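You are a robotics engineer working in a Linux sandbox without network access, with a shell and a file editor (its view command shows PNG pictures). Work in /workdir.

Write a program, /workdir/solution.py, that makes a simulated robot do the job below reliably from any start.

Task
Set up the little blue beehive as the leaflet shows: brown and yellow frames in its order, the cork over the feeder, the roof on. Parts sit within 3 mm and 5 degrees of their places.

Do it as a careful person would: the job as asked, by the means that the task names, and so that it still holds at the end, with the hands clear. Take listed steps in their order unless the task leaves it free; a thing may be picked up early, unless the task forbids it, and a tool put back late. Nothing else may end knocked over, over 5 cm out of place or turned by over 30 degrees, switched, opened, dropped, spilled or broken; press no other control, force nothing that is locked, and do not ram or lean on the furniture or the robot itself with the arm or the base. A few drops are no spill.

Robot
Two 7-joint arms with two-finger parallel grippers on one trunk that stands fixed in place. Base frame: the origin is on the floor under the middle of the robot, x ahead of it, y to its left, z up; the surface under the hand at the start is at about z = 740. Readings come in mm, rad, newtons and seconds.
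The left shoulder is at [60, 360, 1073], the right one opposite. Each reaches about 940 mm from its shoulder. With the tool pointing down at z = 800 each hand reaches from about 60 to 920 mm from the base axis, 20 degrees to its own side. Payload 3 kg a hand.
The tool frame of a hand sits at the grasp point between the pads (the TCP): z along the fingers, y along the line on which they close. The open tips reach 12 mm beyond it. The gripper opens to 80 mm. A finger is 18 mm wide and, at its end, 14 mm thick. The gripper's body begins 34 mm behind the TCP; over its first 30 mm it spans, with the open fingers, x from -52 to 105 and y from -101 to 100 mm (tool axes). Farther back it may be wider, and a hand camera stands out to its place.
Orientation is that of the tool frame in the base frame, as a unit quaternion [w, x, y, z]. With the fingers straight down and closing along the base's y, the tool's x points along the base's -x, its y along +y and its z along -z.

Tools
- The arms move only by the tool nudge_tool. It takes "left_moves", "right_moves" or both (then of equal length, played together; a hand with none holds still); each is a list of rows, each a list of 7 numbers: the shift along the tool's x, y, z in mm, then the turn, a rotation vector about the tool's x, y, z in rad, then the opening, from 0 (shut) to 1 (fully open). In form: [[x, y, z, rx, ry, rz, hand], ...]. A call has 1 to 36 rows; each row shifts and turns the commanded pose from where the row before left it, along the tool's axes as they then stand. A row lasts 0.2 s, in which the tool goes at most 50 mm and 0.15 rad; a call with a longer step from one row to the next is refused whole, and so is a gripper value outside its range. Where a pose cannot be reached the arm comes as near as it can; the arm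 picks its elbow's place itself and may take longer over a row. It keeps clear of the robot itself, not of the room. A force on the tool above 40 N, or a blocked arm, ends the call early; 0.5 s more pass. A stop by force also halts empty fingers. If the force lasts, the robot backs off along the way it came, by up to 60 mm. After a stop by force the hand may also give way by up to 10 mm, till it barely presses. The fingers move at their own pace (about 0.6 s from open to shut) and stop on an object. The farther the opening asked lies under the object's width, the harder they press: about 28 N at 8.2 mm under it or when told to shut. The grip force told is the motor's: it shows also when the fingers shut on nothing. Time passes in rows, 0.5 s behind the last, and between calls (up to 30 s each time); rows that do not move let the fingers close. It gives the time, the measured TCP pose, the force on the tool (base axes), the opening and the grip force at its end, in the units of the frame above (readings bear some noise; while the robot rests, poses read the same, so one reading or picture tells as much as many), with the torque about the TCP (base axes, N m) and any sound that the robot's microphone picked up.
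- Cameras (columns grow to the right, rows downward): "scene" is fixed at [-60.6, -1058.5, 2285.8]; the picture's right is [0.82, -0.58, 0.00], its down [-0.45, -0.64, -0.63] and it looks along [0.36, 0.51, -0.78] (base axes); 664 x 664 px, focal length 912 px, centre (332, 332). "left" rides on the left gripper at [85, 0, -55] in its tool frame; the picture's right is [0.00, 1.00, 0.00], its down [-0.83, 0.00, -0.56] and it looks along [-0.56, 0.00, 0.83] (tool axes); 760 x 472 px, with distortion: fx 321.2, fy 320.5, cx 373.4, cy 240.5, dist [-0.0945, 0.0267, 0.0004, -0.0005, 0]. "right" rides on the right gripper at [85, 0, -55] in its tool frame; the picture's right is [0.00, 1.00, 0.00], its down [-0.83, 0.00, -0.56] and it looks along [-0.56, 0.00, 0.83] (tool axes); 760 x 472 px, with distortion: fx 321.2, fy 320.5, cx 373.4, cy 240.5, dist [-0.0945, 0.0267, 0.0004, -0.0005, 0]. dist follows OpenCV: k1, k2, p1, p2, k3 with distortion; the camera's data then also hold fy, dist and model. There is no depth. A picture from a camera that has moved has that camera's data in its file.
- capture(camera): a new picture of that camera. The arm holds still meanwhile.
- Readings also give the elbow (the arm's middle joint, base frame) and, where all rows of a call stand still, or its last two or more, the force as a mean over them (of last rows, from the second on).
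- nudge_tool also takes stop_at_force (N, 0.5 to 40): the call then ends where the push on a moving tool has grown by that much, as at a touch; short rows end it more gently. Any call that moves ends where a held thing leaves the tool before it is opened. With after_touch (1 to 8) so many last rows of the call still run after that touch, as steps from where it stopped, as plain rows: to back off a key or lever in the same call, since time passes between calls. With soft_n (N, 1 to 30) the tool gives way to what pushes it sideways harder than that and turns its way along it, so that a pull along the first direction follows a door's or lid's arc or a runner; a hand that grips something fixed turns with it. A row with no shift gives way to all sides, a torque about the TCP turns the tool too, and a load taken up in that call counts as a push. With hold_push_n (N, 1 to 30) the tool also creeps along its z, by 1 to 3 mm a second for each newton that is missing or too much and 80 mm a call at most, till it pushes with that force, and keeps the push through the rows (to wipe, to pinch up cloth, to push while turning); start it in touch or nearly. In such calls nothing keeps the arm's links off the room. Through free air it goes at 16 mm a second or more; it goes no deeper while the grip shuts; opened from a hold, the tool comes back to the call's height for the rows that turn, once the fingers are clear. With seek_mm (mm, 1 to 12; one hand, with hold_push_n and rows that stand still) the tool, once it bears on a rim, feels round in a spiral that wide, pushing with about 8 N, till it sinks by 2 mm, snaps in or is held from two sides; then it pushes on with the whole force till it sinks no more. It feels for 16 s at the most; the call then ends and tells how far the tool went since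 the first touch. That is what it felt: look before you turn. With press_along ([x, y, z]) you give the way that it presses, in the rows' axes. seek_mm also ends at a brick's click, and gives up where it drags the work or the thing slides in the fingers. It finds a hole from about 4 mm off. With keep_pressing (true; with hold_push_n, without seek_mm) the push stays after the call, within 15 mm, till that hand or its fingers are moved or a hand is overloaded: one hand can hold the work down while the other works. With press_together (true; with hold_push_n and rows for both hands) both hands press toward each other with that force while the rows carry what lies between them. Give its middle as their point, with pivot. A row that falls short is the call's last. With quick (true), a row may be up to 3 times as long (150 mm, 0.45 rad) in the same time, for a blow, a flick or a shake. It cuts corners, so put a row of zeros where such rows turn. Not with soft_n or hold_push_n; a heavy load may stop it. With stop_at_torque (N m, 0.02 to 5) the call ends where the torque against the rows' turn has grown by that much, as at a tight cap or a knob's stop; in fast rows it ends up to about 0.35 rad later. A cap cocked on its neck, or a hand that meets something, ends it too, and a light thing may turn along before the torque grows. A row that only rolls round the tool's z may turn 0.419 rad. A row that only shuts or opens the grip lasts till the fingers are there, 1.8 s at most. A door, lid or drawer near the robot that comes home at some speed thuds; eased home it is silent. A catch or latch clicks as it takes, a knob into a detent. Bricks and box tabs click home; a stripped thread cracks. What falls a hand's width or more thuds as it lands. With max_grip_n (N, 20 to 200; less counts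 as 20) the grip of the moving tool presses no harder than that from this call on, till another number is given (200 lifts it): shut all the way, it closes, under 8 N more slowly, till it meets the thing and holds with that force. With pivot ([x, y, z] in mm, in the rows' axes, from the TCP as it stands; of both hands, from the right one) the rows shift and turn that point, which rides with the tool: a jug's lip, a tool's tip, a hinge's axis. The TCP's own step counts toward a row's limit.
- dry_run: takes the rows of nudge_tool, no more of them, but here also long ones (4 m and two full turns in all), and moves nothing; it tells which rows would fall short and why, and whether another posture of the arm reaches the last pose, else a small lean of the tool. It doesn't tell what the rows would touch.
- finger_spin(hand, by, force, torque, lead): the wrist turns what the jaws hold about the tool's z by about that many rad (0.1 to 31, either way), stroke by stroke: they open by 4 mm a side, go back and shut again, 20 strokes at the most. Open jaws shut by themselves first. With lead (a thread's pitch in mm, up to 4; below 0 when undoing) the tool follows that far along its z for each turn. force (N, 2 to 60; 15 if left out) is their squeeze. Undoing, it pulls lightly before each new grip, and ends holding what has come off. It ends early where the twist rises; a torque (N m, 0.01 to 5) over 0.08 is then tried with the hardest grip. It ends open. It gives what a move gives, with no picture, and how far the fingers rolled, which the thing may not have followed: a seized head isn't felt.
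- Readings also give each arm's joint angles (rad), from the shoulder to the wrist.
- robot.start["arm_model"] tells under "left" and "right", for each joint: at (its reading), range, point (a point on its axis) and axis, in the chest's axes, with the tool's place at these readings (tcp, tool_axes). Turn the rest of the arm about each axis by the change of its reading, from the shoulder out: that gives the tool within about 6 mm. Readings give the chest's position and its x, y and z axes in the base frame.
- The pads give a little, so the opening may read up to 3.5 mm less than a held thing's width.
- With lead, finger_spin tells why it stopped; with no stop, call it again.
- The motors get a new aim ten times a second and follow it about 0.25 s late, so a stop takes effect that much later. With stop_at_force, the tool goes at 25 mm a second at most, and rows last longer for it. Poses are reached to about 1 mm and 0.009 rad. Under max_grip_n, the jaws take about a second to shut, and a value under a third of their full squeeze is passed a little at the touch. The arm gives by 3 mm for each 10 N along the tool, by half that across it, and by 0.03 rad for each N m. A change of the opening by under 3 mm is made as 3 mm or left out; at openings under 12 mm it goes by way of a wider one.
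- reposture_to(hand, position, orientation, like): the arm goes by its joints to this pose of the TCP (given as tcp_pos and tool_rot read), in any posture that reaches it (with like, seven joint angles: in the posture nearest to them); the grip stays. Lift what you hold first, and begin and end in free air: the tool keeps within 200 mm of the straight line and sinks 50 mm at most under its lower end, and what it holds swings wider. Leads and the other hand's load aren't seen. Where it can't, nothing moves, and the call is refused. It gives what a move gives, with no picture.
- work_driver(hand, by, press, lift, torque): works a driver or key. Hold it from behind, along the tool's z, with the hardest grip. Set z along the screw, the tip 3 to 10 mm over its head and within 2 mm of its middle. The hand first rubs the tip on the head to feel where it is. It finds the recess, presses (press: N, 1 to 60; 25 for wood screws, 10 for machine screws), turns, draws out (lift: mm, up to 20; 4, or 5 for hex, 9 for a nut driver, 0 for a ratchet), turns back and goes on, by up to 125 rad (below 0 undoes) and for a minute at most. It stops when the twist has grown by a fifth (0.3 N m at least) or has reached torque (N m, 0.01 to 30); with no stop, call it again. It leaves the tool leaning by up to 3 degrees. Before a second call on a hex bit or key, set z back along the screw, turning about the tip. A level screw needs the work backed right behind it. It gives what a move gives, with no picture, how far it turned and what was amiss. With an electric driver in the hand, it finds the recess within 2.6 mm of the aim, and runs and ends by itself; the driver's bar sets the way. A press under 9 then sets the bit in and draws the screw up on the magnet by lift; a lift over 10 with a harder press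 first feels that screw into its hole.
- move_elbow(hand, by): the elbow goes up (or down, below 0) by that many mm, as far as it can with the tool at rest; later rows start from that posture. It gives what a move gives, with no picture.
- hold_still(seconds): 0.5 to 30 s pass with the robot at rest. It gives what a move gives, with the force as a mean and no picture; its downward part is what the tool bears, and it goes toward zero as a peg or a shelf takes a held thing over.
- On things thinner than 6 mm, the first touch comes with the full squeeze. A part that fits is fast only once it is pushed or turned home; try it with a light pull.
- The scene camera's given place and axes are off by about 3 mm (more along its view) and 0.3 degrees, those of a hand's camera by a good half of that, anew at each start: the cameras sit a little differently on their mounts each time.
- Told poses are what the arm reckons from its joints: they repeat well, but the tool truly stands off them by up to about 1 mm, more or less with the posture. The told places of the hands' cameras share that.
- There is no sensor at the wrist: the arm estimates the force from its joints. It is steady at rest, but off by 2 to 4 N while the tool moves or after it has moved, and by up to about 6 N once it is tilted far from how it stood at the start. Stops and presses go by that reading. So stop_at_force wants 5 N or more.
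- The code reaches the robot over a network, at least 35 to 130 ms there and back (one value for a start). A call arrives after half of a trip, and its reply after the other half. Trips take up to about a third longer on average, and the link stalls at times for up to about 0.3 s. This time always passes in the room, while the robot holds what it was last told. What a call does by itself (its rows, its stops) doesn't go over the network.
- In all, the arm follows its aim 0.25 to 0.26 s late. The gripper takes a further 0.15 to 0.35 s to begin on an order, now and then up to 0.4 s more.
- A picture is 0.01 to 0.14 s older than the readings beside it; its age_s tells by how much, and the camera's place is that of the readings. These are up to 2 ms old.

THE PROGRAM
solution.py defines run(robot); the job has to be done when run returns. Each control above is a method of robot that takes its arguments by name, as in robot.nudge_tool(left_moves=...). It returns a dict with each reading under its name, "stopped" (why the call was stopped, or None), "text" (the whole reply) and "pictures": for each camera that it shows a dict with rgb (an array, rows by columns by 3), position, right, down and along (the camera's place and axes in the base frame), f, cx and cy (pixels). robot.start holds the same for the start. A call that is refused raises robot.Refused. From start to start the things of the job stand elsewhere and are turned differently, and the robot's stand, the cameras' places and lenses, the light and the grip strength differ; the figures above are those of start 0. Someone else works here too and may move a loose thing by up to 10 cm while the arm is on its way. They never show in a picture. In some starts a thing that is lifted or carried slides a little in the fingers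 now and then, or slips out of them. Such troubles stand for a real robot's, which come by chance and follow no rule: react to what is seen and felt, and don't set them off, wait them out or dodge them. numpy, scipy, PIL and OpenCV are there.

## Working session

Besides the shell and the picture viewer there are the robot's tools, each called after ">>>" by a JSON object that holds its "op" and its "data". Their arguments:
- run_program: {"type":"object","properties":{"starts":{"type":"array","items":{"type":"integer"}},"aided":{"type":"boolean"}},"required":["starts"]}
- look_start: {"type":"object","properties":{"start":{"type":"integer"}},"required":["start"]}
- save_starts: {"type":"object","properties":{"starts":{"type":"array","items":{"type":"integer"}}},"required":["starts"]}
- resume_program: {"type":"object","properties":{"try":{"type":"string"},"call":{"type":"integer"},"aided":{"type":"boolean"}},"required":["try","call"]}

Start 0 reads:
time: 0.0
left_tcp_pos: [530.8, 130.0, 1080.8]
left_tool_rot: [0.0, 0.0, 1.0, 0.0]
left_ft_force: [0.0, 0.0, 0.0]
left_torque: [0.0, 0.0, 0.0]
left_grip_width: 80.0
left_grip_force: 0.1
left_joint angles: [0.367, -0.077, 0.087, 2.135, 0.007, 1.084, 0.45]
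left_elbow: [111.2, 333.0, 1394.1]
right_tcp_pos: [519.9, -278.8, 1115.9]
right_tool_rot: [-0.001, 0.002, 1.0, 0.001]
right_ft_force: [0.0, 0.0, 0.0]
right_torque: [0.0, 0.0, 0.0]
right_grip_width: 80.0
right_grip_force: 0.0
right_joint angles: [0.08, -0.276, 0.087, 2.253, 0.028, 1.164, 0.155]
right_elbow: [53.0, -353.1, 1398.9]
chest position: [-0.1, -0.0, 1073.0]
chest axes: [[1.0, 0.0004, 0.0], [-0.0004, 1.0, 0.0], [0.0, 0.0, 1.0]]
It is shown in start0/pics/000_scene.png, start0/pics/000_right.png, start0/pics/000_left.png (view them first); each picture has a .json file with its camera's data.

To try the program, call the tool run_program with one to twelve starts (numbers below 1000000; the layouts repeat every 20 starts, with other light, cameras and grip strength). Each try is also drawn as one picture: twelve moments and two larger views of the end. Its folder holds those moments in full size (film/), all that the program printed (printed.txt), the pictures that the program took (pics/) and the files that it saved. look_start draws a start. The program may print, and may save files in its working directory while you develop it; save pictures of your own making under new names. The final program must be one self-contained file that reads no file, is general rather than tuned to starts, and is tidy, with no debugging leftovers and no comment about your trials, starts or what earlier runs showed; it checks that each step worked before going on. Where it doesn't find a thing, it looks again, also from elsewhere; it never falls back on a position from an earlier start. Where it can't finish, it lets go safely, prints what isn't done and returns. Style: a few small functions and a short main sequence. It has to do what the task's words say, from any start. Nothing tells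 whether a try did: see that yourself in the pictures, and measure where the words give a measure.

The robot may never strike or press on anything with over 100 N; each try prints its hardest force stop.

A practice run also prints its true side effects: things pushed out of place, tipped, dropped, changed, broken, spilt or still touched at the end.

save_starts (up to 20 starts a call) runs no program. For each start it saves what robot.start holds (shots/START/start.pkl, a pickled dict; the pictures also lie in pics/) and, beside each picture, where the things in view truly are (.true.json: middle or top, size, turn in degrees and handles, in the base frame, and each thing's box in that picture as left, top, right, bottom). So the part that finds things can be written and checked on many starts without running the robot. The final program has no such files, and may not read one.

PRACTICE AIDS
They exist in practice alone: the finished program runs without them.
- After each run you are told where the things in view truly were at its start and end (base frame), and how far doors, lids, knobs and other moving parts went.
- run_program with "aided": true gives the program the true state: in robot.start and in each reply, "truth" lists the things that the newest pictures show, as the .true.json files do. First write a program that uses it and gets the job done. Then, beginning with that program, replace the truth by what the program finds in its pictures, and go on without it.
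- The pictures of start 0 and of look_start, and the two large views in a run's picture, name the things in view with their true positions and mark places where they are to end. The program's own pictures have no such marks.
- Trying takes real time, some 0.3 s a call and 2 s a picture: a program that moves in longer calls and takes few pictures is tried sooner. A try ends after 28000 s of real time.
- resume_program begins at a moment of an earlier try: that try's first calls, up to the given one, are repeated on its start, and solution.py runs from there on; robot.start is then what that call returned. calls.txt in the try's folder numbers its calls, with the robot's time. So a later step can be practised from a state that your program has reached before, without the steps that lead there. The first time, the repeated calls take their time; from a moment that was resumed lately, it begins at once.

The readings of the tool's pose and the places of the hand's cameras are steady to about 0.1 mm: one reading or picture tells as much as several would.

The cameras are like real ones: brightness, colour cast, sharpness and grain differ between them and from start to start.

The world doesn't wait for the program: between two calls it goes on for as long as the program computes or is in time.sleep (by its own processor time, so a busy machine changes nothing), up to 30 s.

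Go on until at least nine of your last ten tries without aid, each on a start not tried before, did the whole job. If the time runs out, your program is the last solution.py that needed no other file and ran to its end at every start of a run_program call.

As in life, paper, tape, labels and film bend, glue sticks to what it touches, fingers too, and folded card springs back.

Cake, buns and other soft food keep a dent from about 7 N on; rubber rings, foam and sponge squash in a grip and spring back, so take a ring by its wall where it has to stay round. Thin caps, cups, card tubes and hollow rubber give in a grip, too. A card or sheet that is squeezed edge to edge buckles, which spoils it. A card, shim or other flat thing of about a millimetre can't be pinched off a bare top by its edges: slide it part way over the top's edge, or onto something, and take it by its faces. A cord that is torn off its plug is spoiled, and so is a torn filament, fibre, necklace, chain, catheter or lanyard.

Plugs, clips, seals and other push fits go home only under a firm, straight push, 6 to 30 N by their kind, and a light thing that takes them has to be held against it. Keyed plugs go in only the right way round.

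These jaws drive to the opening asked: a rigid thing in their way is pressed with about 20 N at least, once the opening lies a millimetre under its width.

```bash
cd /workdir; ls -laR . | head -50; cat start0/pics/*.json; nproc; python3 -V
```

```text
.:
total 16
drwxr-xr-x  4 agent agent 4096 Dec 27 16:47 .
drwxr-xr-x 22 root  root  4096 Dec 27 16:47 ..
drwxr-xr-x  2 agent agent 4096 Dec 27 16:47 pics
drwxr-xr-x  3 agent agent 4096 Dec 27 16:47 start0

./pics:
total 8
drwxr-xr-x 2 agent agent 4096 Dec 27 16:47 .
drwxr-xr-x 4 agent agent 4096 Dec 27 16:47 ..

./start0:
total 12
drwxr-xr-x 3 agent agent 4096 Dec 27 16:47 .
drwxr-xr-x 4 agent agent 4096 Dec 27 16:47 ..
drwxr-xr-x 2 agent agent 4096 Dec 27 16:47 pics

./start0/pics:
total 1756
drwxr-xr-x 2 agent agent   4096 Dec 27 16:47 .
drwxr-xr-x 3 agent agent   4096 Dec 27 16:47 ..
-rw-r--r-- 1 agent agent    274 Jan  1  1970 000_left.json
-rw-r--r-- 1 agent agent 479132 Jan  1  1970 000_left.png
-rw-r--r-- 1 agent agent    273 Jan  1  1970 000_right.json
-rw-r--r-- 1 agent agent 513375 Jan  1  1970 000_right.png
-rw-r--r-- 1 agent agent    197 Jan  1  1970 000_scene.json
-rw-r--r-- 1 agent agent 778300 Jan  1  1970 000_scene.png
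{"position": [445.6, 129.3, 1136.0], "right": [0.0012, 1.0, -0.0013], "down": [0.8268, -0.0003, 0.5625], "along": [0.5625, -0.0018, -0.8268], "f": 321.2, "cx": 373.4, "cy": 240.5, "fy": 320.5, "dist": [-0.0945, 0.0267, 0.0004, -0.0005, 0], "model": "radial", "age_s": 0.028}{"position": [435.1, -279.2, 1170.8], "right": [0.0058, 1.0, 0.001], "down": [0.8276, -0.0054, 0.5612], "along": [0.5612, -0.0024, -0.8276], "f": 321.2, "cx": 373.4, "cy": 240.5, "fy": 320.5, "dist": [-0.0945, 0.0267, 0.0004, -0.0005, 0], "model": "radial", "age_s": 0.026}{"position": [-60.6, -1058.5, 2285.8], "right": [0.8169, -0.5768, 0.0], "down": [-0.4492, -0.6363, -0.6272], "along": [0.3618, 0.5123, -0.7789], "f": 912.2, "cx": 332.0, "cy": 332.0, "age_s": 0.02}2
Python 3.13.15
```

View /workdir/start0/pics/000_scene.png

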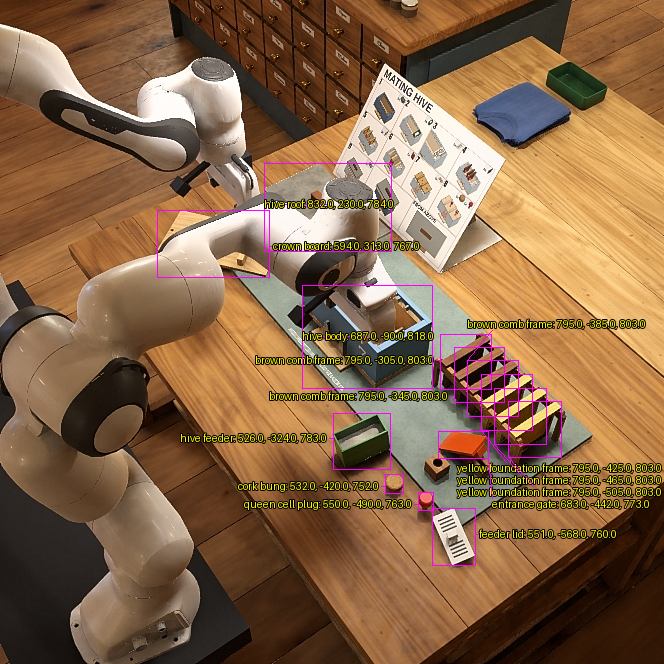

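View /workdir/start0/pics/000_right.png

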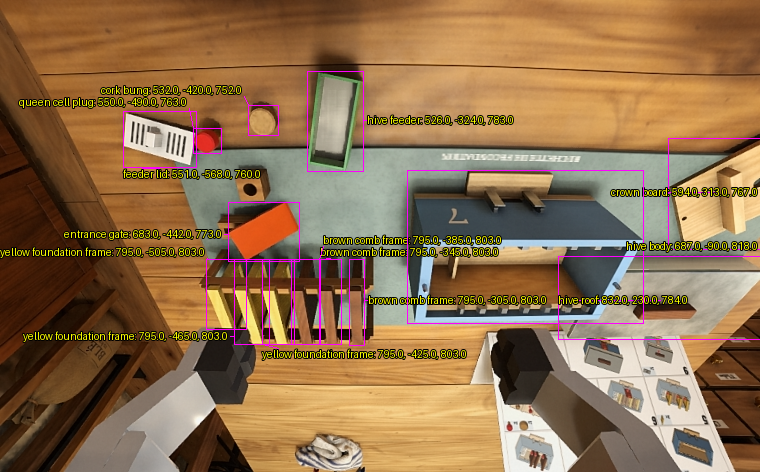

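View /workdir/start0/pics/000_left.png

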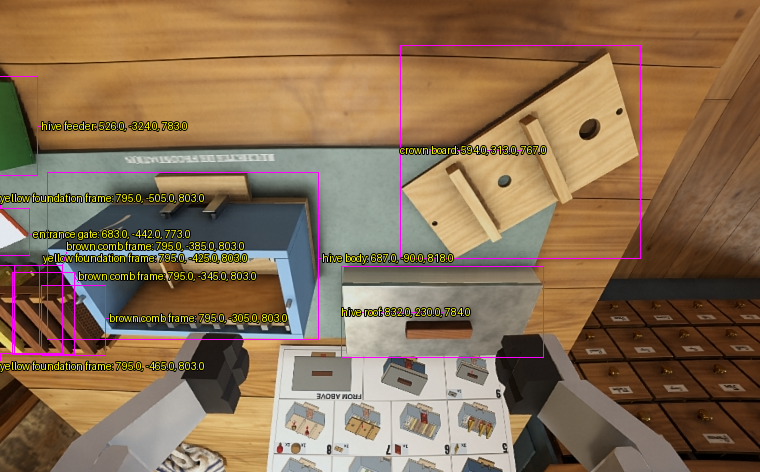

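>>> {"op": "save_starts", "data": {"starts": [0,1,2,3,4,5,6,7,8,9,10,11,12,13,14,15,16,17,18,19]}}

```text
shots/0: start.pkl, pics/000_scene.true.json, pics/000_right.true.json, pics/000_left.true.json
shots/1: start.pkl, pics/000_scene.true.json, pics/000_right.true.json, pics/000_left.true.json
shots/2: start.pkl, pics/000_scene.true.json, pics/000_right.true.json, pics/000_left.true.json
shots/3: start.pkl, pics/000_scene.true.json, pics/000_right.true.json, pics/000_left.true.json
shots/4: start.pkl, pics/000_scene.true.json, pics/000_right.true.json, pics/000_left.true.json
shots/5: start.pkl, pics/000_scene.true.json, pics/000_right.true.json, pics/000_left.true.json
shots/6: start.pkl, pics/000_scene.true.json, pics/000_right.true.json, pics/000_left.true.json
shots/7: start.pkl, pics/000_scene.true.json, pics/000_right.true.json, pics/000_left.true.json
shots/8: start.pkl, pics/000_scene.true.json, pics/000_right.true.json, pics/000_left.true.json
shots/9: start.pkl, pics/000_scene.true.json, pics/000_right.true.json, pics/000_left.true.json
shots/10: start.pkl, pics/000_scene.true.json, pics/000_right.true.json, pics/000_left.true.json
shots/11: start.pkl, pics/000_scene.true.json, pics/000_right.true.json, pics/000_left.true.json
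shots/12: start.pkl, pics/000_scene.true.json, pics/000_right.true.json, pics/000_left.true.json
shots/13: start.pkl, pics/000_scene.true.json, pics/000_right.true.json, pics/000_left.true.json
shots/14: start.pkl, pics/000_scene.true.json, pics/000_right.true.json, pics/000_left.true.json
shots/15: start.pkl, pics/000_scene.true.json, pics/000_right.true.json, pics/000_left.true.json
shots/16: start.pkl, pics/000_scene.true.json, pics/000_right.true.json, pics/000_left.true.json
shots/17: start.pkl, pics/000_scene.true.json, pics/000_right.true.json, pics/000_left.true.json
shots/18: start.pkl, pics/000_scene.true.json, pics/000_right.true.json, pics/000_left.true.json
shots/19: start.pkl, pics/000_scene.true.json, pics/000_right.true.json, pics/000_left.true.json
```

```bash
cd /workdir; ls -R shots | head -40; for f in shots/0/pics/*.true.json; do echo $f; cat $f; echo; done; pip list 2>/dev/null; free -g
```

```text
shots:
0
1
10
11
12
13
14
15
16
17
18
19
2
3
4
5
6
7
8
9

shots/0:
pics
start.pkl

shots/0/pics:
000_left.json
000_left.png
000_left.true.json
000_right.json
000_right.png
000_right.true.json
000_scene.json
000_scene.png
000_scene.true.json

shots/1:
pics
start.pkl
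shots/0/pics/000_left.true.json
{"time_s": 0.0, "things": [{"name": "yellow foundation frame", "centre": [795.0, -425.0, 803.0], "size": [16.0, 116.0, 91.0], "yaw": -90.0, "tilt": 0, "foot_top_z": [758.0, 849.0], "box": [-17, 265, 39, 353]}, {"name": "brown comb frame", "centre": [795.0, -305.0, 803.0], "size": [16.0, 116.0, 91.0], "yaw": -90.0, "tilt": 0, "foot_top_z": [758.0, 849.0], "box": [41, 285, 105, 355]}, {"name": "yellow foundation frame", "centre": [795.0, -465.0, 803.0], "size": [16.0, 116.0, 91.0], "yaw": -90.0, "tilt": 0, "foot_top_z": [758.0, 849.0], "box": [-17, 265, 14, 353]}, {"name": "brown comb frame", "centre": [795.0, -345.0, 803.0], "size": [16.0, 116.0, 91.0], "yaw": -90.0, "tilt": 0, "foot_top_z": [758.0, 849.0], "box": [12, 272, 74, 354]}, {"name": "brown comb frame", "centre": [795.0, -385.0, 803.0], "size": [16.0, 116.0, 91.0], "yaw": -90.0, "tilt": 0, "foot_top_z": [758.0, 849.0], "box": [-17, 265, 62, 353]}, {"name": "yellow foundation frame", "centre": [795.0, -505.0, 803.0], "size": [16.0, 116.0, 91.0], "yaw": -90.0, "tilt": 0, "foot_top_z": [758.0, 849.0], "box": [-17, 265, -10, 275]}, {"name": "hive feeder", "centre": [526.0, -324.0, 783.0], "size": [44.0, 96.0, 74.0], "yaw": -101.0, "tilt": 8, "foot_top_z": [740.0, 827.0], "box": [-17, 76, 37, 175]}, {"name": "feeder lid", "centre": [551.0, -568.0, 760.0], "size": [44.0, 96.0, 26.0], "yaw": 162.0, "tilt": 16, "foot_top_z": [738.0, 782.0]}, {"name": "entrance gate", "centre": [683.0, -442.0, 773.0], "size": [50.0, 23.0, 92.0], "yaw": 15.0, "tilt": 54, "foot_top_z": [737.0, 810.0], "box": [-17, 208, 29, 255]}, {"name": "crown board", "centre": [594.0, 313.0, 767.0], "size": [266.0, 138.0, 30.0], "yaw": 127.0, "tilt": 0, "foot_top_z": [752.0, 782.0], "box": [400, 45, 640, 258]}, {"name": "queen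 cell plug", "centre": [550.0, -490.0, 763.0], "size": [26.0, 25.0, 46.0], "yaw": 83.0, "tilt": 0, "foot_top_z": [740.0, 786.0]}, {"name": "cork bung", "centre": [532.0, -420.0, 752.0], "size": [34.0, 33.0, 24.0], "yaw": 65.0, "tilt": 0, "foot_top_z": [740.0, 764.0]}, {"name": "hive roof", "centre": [832.0, 230.0, 784.0], "size": [289.0, 161.0, 64.0], "yaw": -90.0, "tilt": 0, "foot_top_z": [752.0, 816.0], "box": [341, 266, 543, 357]}, {"name": "hive body", "centre": [687.0, -90.0, 818.0], "size": [266.0, 174.0, 133.0], "yaw": -90.0, "tilt": 0, "foot_top_z": [752.0, 885.0], "box": [47, 172, 318, 339]}]}
shots/0/pics/000_right.true.json
{"time_s": 0.0, "things": [{"name": "yellow foundation frame", "centre": [795.0, -425.0, 803.0], "size": [16.0, 116.0, 91.0], "yaw": -90.0, "tilt": 0, "foot_top_z": [758.0, 849.0], "box": [262, 259, 294, 344]}, {"name": "brown comb frame", "centre": [795.0, -305.0, 803.0], "size": [16.0, 116.0, 91.0], "yaw": -90.0, "tilt": 0, "foot_top_z": [758.0, 849.0], "box": [349, 259, 364, 345]}, {"name": "yellow foundation frame", "centre": [795.0, -465.0, 803.0], "size": [16.0, 116.0, 91.0], "yaw": -90.0, "tilt": 0, "foot_top_z": [758.0, 849.0], "box": [234, 259, 269, 344]}, {"name": "brown comb frame", "centre": [795.0, -345.0, 803.0], "size": [16.0, 116.0, 91.0], "yaw": -90.0, "tilt": 0, "foot_top_z": [758.0, 849.0], "box": [320, 259, 341, 344]}, {"name": "brown comb frame", "centre": [795.0, -385.0, 803.0], "size": [16.0, 116.0, 91.0], "yaw": -90.0, "tilt": 0, "foot_top_z": [758.0, 849.0], "box": [291, 259, 319, 344]}, {"name": "yellow foundation frame", "centre": [795.0, -505.0, 803.0], "size": [16.0, 116.0, 91.0], "yaw": -90.0, "tilt": 0, "foot_top_z": [758.0, 849.0], "box": [206, 259, 246, 329]}, {"name": "hive feeder", "centre": [526.0, -324.0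, 783.0], "size": [44.0, 96.0, 74.0], "yaw": -101.0, "tilt": 8, "foot_top_z": [740.0, 827.0], "box": [307, 71, 363, 171]}, {"name": "feeder lid", "centre": [551.0, -568.0, 760.0], "size": [44.0, 96.0, 26.0], "yaw": 162.0, "tilt": 16, "foot_top_z": [738.0, 782.0], "box": [123, 111, 196, 167]}, {"name": "entrance gate", "centre": [683.0, -442.0, 773.0], "size": [50.0, 23.0, 92.0], "yaw": 15.0, "tilt": 54, "foot_top_z": [737.0, 810.0], "box": [228, 202, 299, 261]}, {"name": "crown board", "centre": [594.0, 313.0, 767.0], "size": [266.0, 138.0, 30.0], "yaw": 127.0, "tilt": 0, "foot_top_z": [752.0, 782.0], "box": [668, 138, 762, 249]}, {"name": "queen cell plug", "centre": [550.0, -490.0, 763.0], "size": [26.0, 25.0, 46.0], "yaw": 83.0, "tilt": 0, "foot_top_z": [740.0, 786.0], "box": [193, 128, 221, 153]}, {"name": "cork bung", "centre": [532.0, -420.0, 752.0], "size": [34.0, 33.0, 24.0], "yaw": 65.0, "tilt": 0, "foot_top_z": [740.0, 764.0], "box": [248, 105, 278, 135]}, {"name": "hive roof", "centre": [832.0, 230.0, 784.0], "size": [289.0, 161.0, 64.0], "yaw": -90.0, "tilt": 0, "foot_top_z": [752.0, 816.0], "box": [558, 256, 762, 339]}, {"name": "hive body", "centre": [687.0, -90.0, 818.0], "size": [266.0, 174.0, 133.0], "yaw": -90.0, "tilt": 0, "foot_top_z": [752.0, 885.0], "box": [407, 170, 643, 323]}]}
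shots/0/pics/000_scene.true.json
{"time_s": 0.0, "things": [{"name": "yellow foundation frame", "centre": [795.0, -425.0, 803.0], "size": [16.0, 116.0, 91.0], "yaw": -90.0, "tilt": 0, "foot_top_z": [758.0, 849.0], "box": [481, 374, 532, 430]}, {"name": "brown comb frame", "centre": [795.0, -305.0, 803.0], "size": [16.0, 116.0, 91.0], "yaw": -90.0, "tilt": 0, "foot_top_z": [758.0, 849.0], "box": [440, 334, 491, 389]}, {"name": "yellow foundation frame", "centre": [795.0, -465.0, 803.0], "size": [16.0, 116.0, 91.0], "yaw": -90.0, "tilt": 0, "foot_top_z": [758.0, 849.0], "box": [494, 388, 546, 444]}, {"name": "brown comb frame", "centre": [795.0, -345.0, 803.0], "size": [16.0, 116.0, 91.0], "yaw": -90.0, "tilt": 0, "foot_top_z": [758.0, 849.0], "box": [454, 347, 504, 402]}, {"name": "brown comb frame", "centre": [795.0, -385.0, 803.0], "size": [16.0, 116.0, 91.0], "yaw": -90.0, "tilt": 0, "foot_top_z": [758.0, 849.0], "box": [467, 360, 518, 416]}, {"name": "yellow foundation frame", "centre": [795.0, -505.0, 803.0], "size": [16.0, 116.0, 91.0], "yaw": -90.0, "tilt": 0, "foot_top_z": [758.0, 849.0], "box": [508, 401, 561, 457]}, {"name": "hive feeder", "centre": [526.0, -324.0, 783.0], "size": [44.0, 96.0, 74.0], "yaw": -101.0, "tilt": 8, "foot_top_z": [740.0, 827.0], "box": [333, 413, 390, 469]}, {"name": "feeder lid", "centre": [551.0, -568.0, 760.0], "size": [44.0, 96.0, 26.0], "yaw": 162.0, "tilt": 16, "foot_top_z": [738.0, 782.0], "box": [432, 508, 475, 565]}, {"name": "entrance gate", "centre": [683.0, -442.0, 773.0], "size": [50.0, 23.0, 92.0], "yaw": 15.0, "tilt": 54, "foot_top_z": [737.0, 810.0], "box": [438, 431, 488, 458]}, {"name": "crown board", "centre": [594.0, 313.0, 767.0], "size": [266.0, 138.0, 30.0], "yaw": 127.0, "tilt": 0, "foot_top_z": [752.0, 782.0],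 "box": [157, 210, 269, 277]}, {"name": "queen cell plug", "centre": [550.0, -490.0, 763.0], "size": [26.0, 25.0, 46.0], "yaw": 83.0, "tilt": 0, "foot_top_z": [740.0, 786.0], "box": [418, 492, 433, 510]}, {"name": "cork bung", "centre": [532.0, -420.0, 752.0], "size": [34.0, 33.0, 24.0], "yaw": 65.0, "tilt": 0, "foot_top_z": [740.0, 764.0], "box": [385, 474, 403, 493]}, {"name": "hive roof", "centre": [832.0, 230.0, 784.0], "size": [289.0, 161.0, 64.0], "yaw": -90.0, "tilt": 0, "foot_top_z": [752.0, 816.0], "box": [264, 163, 391, 251]}, {"name": "hive body", "centre": [687.0, -90.0, 818.0], "size": [266.0, 174.0, 133.0], "yaw": -90.0, "tilt": 0, "foot_top_z": [752.0, 885.0], "box": [302, 285, 432, 388]}]}
               total        used        free      shared  buff/cache   available
Mem:               3           0           3           0           0           3
Swap:              0           0           0
```

```bash
cd /workdir; cat > /tmp/a.py <<'E'
import pickle, json, numpy as np, cv2
s=pickle.load(open('shots/0/start.pkl','rb'))
for k,v in s.items():
    if k=='pictures':
        for c,p in v.items(): print(c,{a:(b if a!='rgb' else b.shape) for a,b in p.items()})
    else: print(k,v)
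for i in range(20):
    print('---',i)
    seen={}
    for c in ['scene','left','right']:
        for t in json.load(open(f'shots/{i}/pics/000_{c}.true.json'))['things']:
            seen[(t['name'],tuple(t['centre']))]=t
    for k in sorted(seen):
        t=seen[k]; print('  ',t['name'],t['centre'],t['size'],t['yaw'],t['tilt'],t['foot_top_z'])
    if i==3: break
ims=[cv2.imread(f'shots/{i}/pics/000_scene.png') for i in range(20)]
for j in range(0,20,6):
    x=ims[j:j+6]
    while len(x)<6: x.append(np.zeros_like(ims[0]))
    cv2.imwrite(f'pics/m{j}.png',np.vstack([np.hstack(x[:3]),np.hstack(x[3:])]))
E
python3 /tmp/a.py; python3 -c "import cv2,scipy,numpy;print(cv2.__version__,scipy.__version__,numpy.__version__)"; python3 -c "import matplotlib"; which gcc
```

```text
stopped None
text time: 0.0
left_tcp_pos: [530.8, 130.0, 1080.8]
left_tool_rot: [0.0, 0.0, 1.0, 0.0]
left_ft_force: [0.0, 0.0, 0.0]
left_torque: [0.0, 0.0, 0.0]
left_grip_width: 80.0
left_grip_force: 0.1
left_joint angles: [0.367, -0.077, 0.087, 2.135, 0.007, 1.084, 0.45]
left_elbow: [111.2, 333.0, 1394.1]
right_tcp_pos: [519.9, -278.8, 1115.9]
right_tool_rot: [-0.001, 0.002, 1.0, 0.001]
right_ft_force: [0.0, 0.0, 0.0]
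right_torque: [0.0, 0.0, 0.0]
right_grip_width: 80.0
right_grip_force: 0.0
right_joint angles: [0.08, -0.276, 0.087, 2.253, 0.028, 1.164, 0.155]
right_elbow: [53.0, -353.1, 1398.9]
chest position: [-0.1, -0.0, 1073.0]
chest axes: [[1.0, 0.0004, 0.0], [-0.0004, 1.0, 0.0], [0.0, 0.0, 1.0]]
time 0.0
left_tcp_pos [530.8, 130.0, 1080.8]
left_tool_rot [0.0, 0.0, 1.0, 0.0]
left_ft_force [0.0, 0.0, 0.0]
left_torque [0.0, 0.0, 0.0]
left_grip_width 80.0
left_grip_force 0.1
left_joint angles [0.367, -0.077, 0.087, 2.135, 0.007, 1.084, 0.45]
left_elbow [111.2, 333.0, 1394.1]
right_tcp_pos [519.9, -278.8, 1115.9]
right_tool_rot [-0.001, 0.002, 1.0, 0.001]
right_ft_force [0.0, 0.0, 0.0]
right_torque [0.0, 0.0, 0.0]
right_grip_width 80.0
right_grip_force 0.0
right_joint angles [0.08, -0.276, 0.087, 2.253, 0.028, 1.164, 0.155]
right_elbow [53.0, -353.1, 1398.9]
chest position [-0.1, -0.0, 1073.0]
chest axes [[1.0, 0.0004, 0.0], [-0.0004, 1.0, 0.0], [0.0, 0.0, 1.0]]
scene {'position': array([  -60.6, -1058.5,  2285.8]), 'right': array([ 0.8169, -0.5768,  0.    ]), 'down': array([-0.4492, -0.6363, -0.6272]), 'along': array([ 0.3618,  0.5123, -0.7789]), 'f': 912.2, 'cx': 332.0, 'cy': 332.0, 'age_s': 0.02, 'rgb': (664, 664, 3)}
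right {'position': array([ 435.1, -279.2, 1170.8]), 'right': array([0.0058, 1.    , 0.001 ]), 'down': array([ 0.8276, -0.0054,  0.5612]), 'along': array([ 0.5612, -0.0024, -0.8276]), 'f': 321.2, 'cx': 373.4, 'cy': 240.5, 'fy': 320.5, 'dist': array([-0.0945,  0.0267,  0.0004, -0.0005,  0.    ]), 'model': 'radial', 'age_s': 0.026, 'rgb': (472, 760, 3)}
left {'position': array([ 445.6,  129.3, 1136. ]), 'right': array([ 0.0012,  1.    , -0.0013]), 'down': array([ 8.268e-01, -3.000e-04,  5.625e-01]), 'along': array([ 0.5625, -0.0018, -0.8268]), 'f': 321.2, 'cx': 373.4, 'cy': 240.5, 'fy': 320.5, 'dist': array([-0.0945,  0.0267,  0.0004, -0.0005,  0.    ]), 'model': 'radial', 'age_s': 0.028, 'rgb': (472, 760, 3)}
arm_model {'left': {'at': [0.36652, -0.07697, 0.08657, 2.13384, 0.00733, 1.08385, 0.44977], 'range': [[-2.86234, 2.86234], [-1.72788, 1.72788], [-2.86234, 2.86234], [0.10472, 3.03687], [-2.86234, 2.86234], [-0.57596, 3.12414], [-3.64774, 2.07694]], 'point': [[60.0, 360.0, 0.0], [60.0, 360.0, 0.0], [37.3, 368.7, 315.1], [111.3, 332.7, 321.4], [451.5, 167.9, 214.8], [451.5, 167.9, 214.8], [530.8, 129.7, 107.9]], 'axis': [[0.0, 0.0, -1.0], [0.3584, 0.9336, 0.0], [0.0718, -0.0276, -0.997], [0.4376, 0.8992, 0.0067], [-0.7963, 0.384, 0.4675], [0.4345, 0.9007, 0.0002], [-0.0006, 0.0001, 1.0]], 'slides': [False, False, False, False, False, False, False], 'tcp': [530.9, 129.6, 7.9], 'tool_axes': [[-1.0, -0.0003, -0.0006], [-0.0003, 1.0, -0.0001], [0.0006, -0.0001, -1.0]]}, 'right': {'at': [0.07941, -0.27559, 0.08674, 2.2527, 0.0281, 1.16431, 0.15603], 'range': [[-2.86234, 2.86234], [-1.72788, 1.72788], [-2.86234, 2.86234], [0.10472, 3.03687], [-2.86234, 2.86234], [-0.57596, 3.12414], [-3.64774, 2.07694]], 'point': [[60.0, -360.0, 0.0], [60.0, -360.0, 0.0], [-25.7, -366.8, 304.1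], [52.5, -353.4, 326.4], [433.0, -292.7, 250.1], [433.0, -292.7, 250.1], [519.9, -279.2, 143.1]], 'axis': [[0.0, 0.0, 1.0], [-0.0793, 0.9968, 0.0], [-0.2713, -0.0216, 0.9622], [-0.1621, 0.9865, -0.0236], [0.9076, 0.1397, -0.396], [-0.1512, 0.9885, 0.0022], [-0.0009, 0.0021, -1.0]], 'slides': [False, False, False, False, False, False, False], 'tcp': [519.8, -279.0, 43.1], 'tool_axes': [[-1.0, 0.0043, 0.0009], [0.0043, 1.0, 0.0021], [-0.0009, 0.0021, -1.0]]}}
--- 0
   brown comb frame [795.0, -385.0, 803.0] [16.0, 116.0, 91.0] -90.0 0 [758.0, 849.0]
   brown comb frame [795.0, -345.0, 803.0] [16.0, 116.0, 91.0] -90.0 0 [758.0, 849.0]
   brown comb frame [795.0, -305.0, 803.0] [16.0, 116.0, 91.0] -90.0 0 [758.0, 849.0]
   cork bung [532.0, -420.0, 752.0] [34.0, 33.0, 24.0] 65.0 0 [740.0, 764.0]
   crown board [594.0, 313.0, 767.0] [266.0, 138.0, 30.0] 127.0 0 [752.0, 782.0]
   entrance gate [683.0, -442.0, 773.0] [50.0, 23.0, 92.0] 15.0 54 [737.0, 810.0]
   feeder lid [551.0, -568.0, 760.0] [44.0, 96.0, 26.0] 162.0 16 [738.0, 782.0]
   hive body [687.0, -90.0, 818.0] [266.0, 174.0, 133.0] -90.0 0 [752.0, 885.0]
   hive feeder [526.0, -324.0, 783.0] [44.0, 96.0, 74.0] -101.0 8 [740.0, 827.0]
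   hive roof [832.0, 230.0, 784.0] [289.0, 161.0, 64.0] -90.0 0 [752.0, 816.0]
   queen cell plug [550.0, -490.0, 763.0] [26.0, 25.0, 46.0] 83.0 0 [740.0, 786.0]
   yellow foundation frame [795.0, -505.0, 803.0] [16.0, 116.0, 91.0] -90.0 0 [758.0, 849.0]
   yellow foundation frame [795.0, -465.0, 803.0] [16.0, 116.0, 91.0] -90.0 0 [758.0, 849.0]
   yellow foundation frame [795.0, -425.0, 803.0] [16.0, 116.0, 91.0] -90.0 0 [758.0, 849.0]
--- 1
   brown comb frame [745.0, -285.0, 803.0] [16.0, 116.0, 91.0] -90.0 0 [758.0, 849.0]
   brown comb frame [745.0, -245.0, 803.0] [16.0, 116.0, 91.0] -90.0 0 [758.0, 849.0]
   brown comb frame [745.0, -205.0, 803.0] [16.0, 116.0, 91.0] -90.0 0 [758.0, 849.0]
   cork bung [565.0, -415.0, 764.0] [34.0, 33.0, 24.0] -90.0 0 [752.0, 776.0]
   crown board [517.0, 352.0, 767.0] [266.0, 138.0, 30.0] 57.0 5 [740.0, 794.0]
   entrance gate [614.0, -195.0, 757.0] [50.0, 23.0, 92.0] 13.0 75 [735.0, 780.0]
   feeder lid [491.0, -6.0, 753.0] [44.0, 96.0, 26.0] -178.0 0 [740.0, 766.0]
   hive body [637.0, 10.0, 818.0] [266.0, 174.0, 133.0] -90.0 0 [752.0, 885.0]
   hive feeder [541.0, -234.0, 789.0] [44.0, 96.0, 74.0] -177.0 0 [752.0, 826.0]
   hive parts board [695.0, 10.0, 793.0] [940.0, 350.0, 106.0] -90.0 0 [740.0, 846.0]
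   hive roof [764.0, 390.0, 784.0] [289.0, 161.0, 64.0] -90.0 0 [752.0, 816.0]
   queen cell plug [513.0, -355.0, 763.0] [26.0, 25.0, 46.0] -175.0 0 [740.0, 786.0]
   yellow foundation frame [745.0, -405.0, 803.0] [16.0, 116.0, 91.0] -90.0 0 [758.0, 849.0]
   yellow foundation frame [745.0, -365.0, 803.0] [16.0, 116.0, 91.0] -90.0 0 [758.0, 849.0]
   yellow foundation frame [745.0, -325.0, 803.0] [16.0, 116.0, 91.0] -90.0 0 [758.0, 849.0]
--- 2
   brown comb frame [845.0, -285.0, 803.0] [16.0, 116.0, 91.0] -90.0 0 [758.0, 849.0]
   brown comb frame [845.0, -245.0, 803.0] [16.0, 116.0, 91.0] -90.0 0 [758.0, 849.0]
   brown comb frame [845.0, -205.0, 803.0] [16.0, 116.0, 91.0] -90.0 0 [758.0, 849.0]
   cork bung [680.0, -423.0, 764.0] [34.0, 33.0, 24.0] -16.0 0 [752.0, 776.0]
   crown board [633.0, 316.0, 767.0] [266.0, 138.0, 30.0] -120.0 0 [752.0, 782.0]
   entrance gate [552.0, -227.0, 745.0] [50.0, 23.0, 92.0] -133.0 75 [723.0, 768.0]
   feeder lid [567.0, -122.0, 753.0] [44.0, 96.0, 26.0] 106.0 0 [740.0, 766.0]
   hive body [737.0, 10.0, 818.0] [266.0, 174.0, 133.0] -90.0 0 [752.0, 885.0]
   hive feeder [639.0, -220.0, 789.0] [44.0, 96.0, 74.0] -180.0 0 [752.0, 826.0]
   hive roof [882.0, 330.0, 784.0] [289.0, 161.0, 64.0] -90.0 0 [752.0, 816.0]
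   queen cell plug [583.0, -428.0, 763.0] [26.0, 25.0, 46.0] -76.0 0 [740.0, 786.0]
   yellow foundation frame [845.0, -405.0, 803.0] [16.0, 116.0, 91.0] -90.0 0 [758.0, 849.0]
   yellow foundation frame [845.0, -365.0, 803.0] [16.0, 116.0, 91.0] -90.0 0 [758.0, 849.0]
   yellow foundation frame [845.0, -325.0, 803.0] [16.0, 116.0, 91.0] -90.0 0 [758.0, 849.0]
--- 3
   brown comb frame [745.0, -285.0, 803.0] [16.0, 116.0, 91.0] -90.0 0 [758.0, 849.0]
   brown comb frame [745.0, -245.0, 803.0] [16.0, 116.0, 91.0] -90.0 0 [758.0, 849.0]
   brown comb frame [745.0, -205.0, 803.0] [16.0, 116.0, 91.0] -90.0 0 [758.0, 849.0]
   cork bung [570.0, -417.0, 764.0] [34.0, 33.0, 24.0] -84.0 0 [752.0, 776.0]
   crown board [551.0, 331.0, 767.0] [266.0, 138.0, 30.0] -61.0 0 [752.0, 782.0]
   entrance gate [470.0, -306.0, 745.0] [50.0, 23.0, 92.0] -34.0 75 [723.0, 768.0]
   feeder lid [479.0, -165.0, 756.0] [44.0, 96.0, 26.0] 145.0 10 [739.0, 773.0]
   hive body [637.0, 10.0, 818.0] [266.0, 174.0, 133.0] -90.0 0 [752.0, 885.0]
   hive feeder [595.0, -190.0, 789.0] [44.0, 96.0, 74.0] -90.0 0 [752.0, 826.0]
   hive leaflet [990.0, 245.0, 873.0] [420.0, 193.0, 265.0] -92.0 0 [740.0, 1005.0]
   hive roof [782.0, 330.0, 784.0] [289.0, 161.0, 64.0] -90.0 0 [752.0, 816.0]
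   queen cell plug [527.0, -387.0, 765.0] [26.0, 25.0, 46.0] -89.0 90 [750.0, 780.0]
   yellow foundation frame [745.0, -405.0, 803.0] [16.0, 116.0, 91.0] -90.0 0 [758.0, 849.0]
   yellow foundation frame [745.0, -365.0, 803.0] [16.0, 116.0, 91.0] -90.0 0 [758.0, 849.0]
   yellow foundation frame [745.0, -325.0, 803.0] [16.0, 116.0, 91.0] -90.0 0 [758.0, 849.0]
4.12.0 1.16.1 2.3.5Traceback (most recent call last):
  File "<string>", line 1, in <module>
    import matplotlib
ModuleNotFoundError: No module named 'matplotlib'
which: no gcc in (/usr/local/sbin:/usr/local/bin:/usr/sbin:/usr/bin:/sbin:/bin)
```

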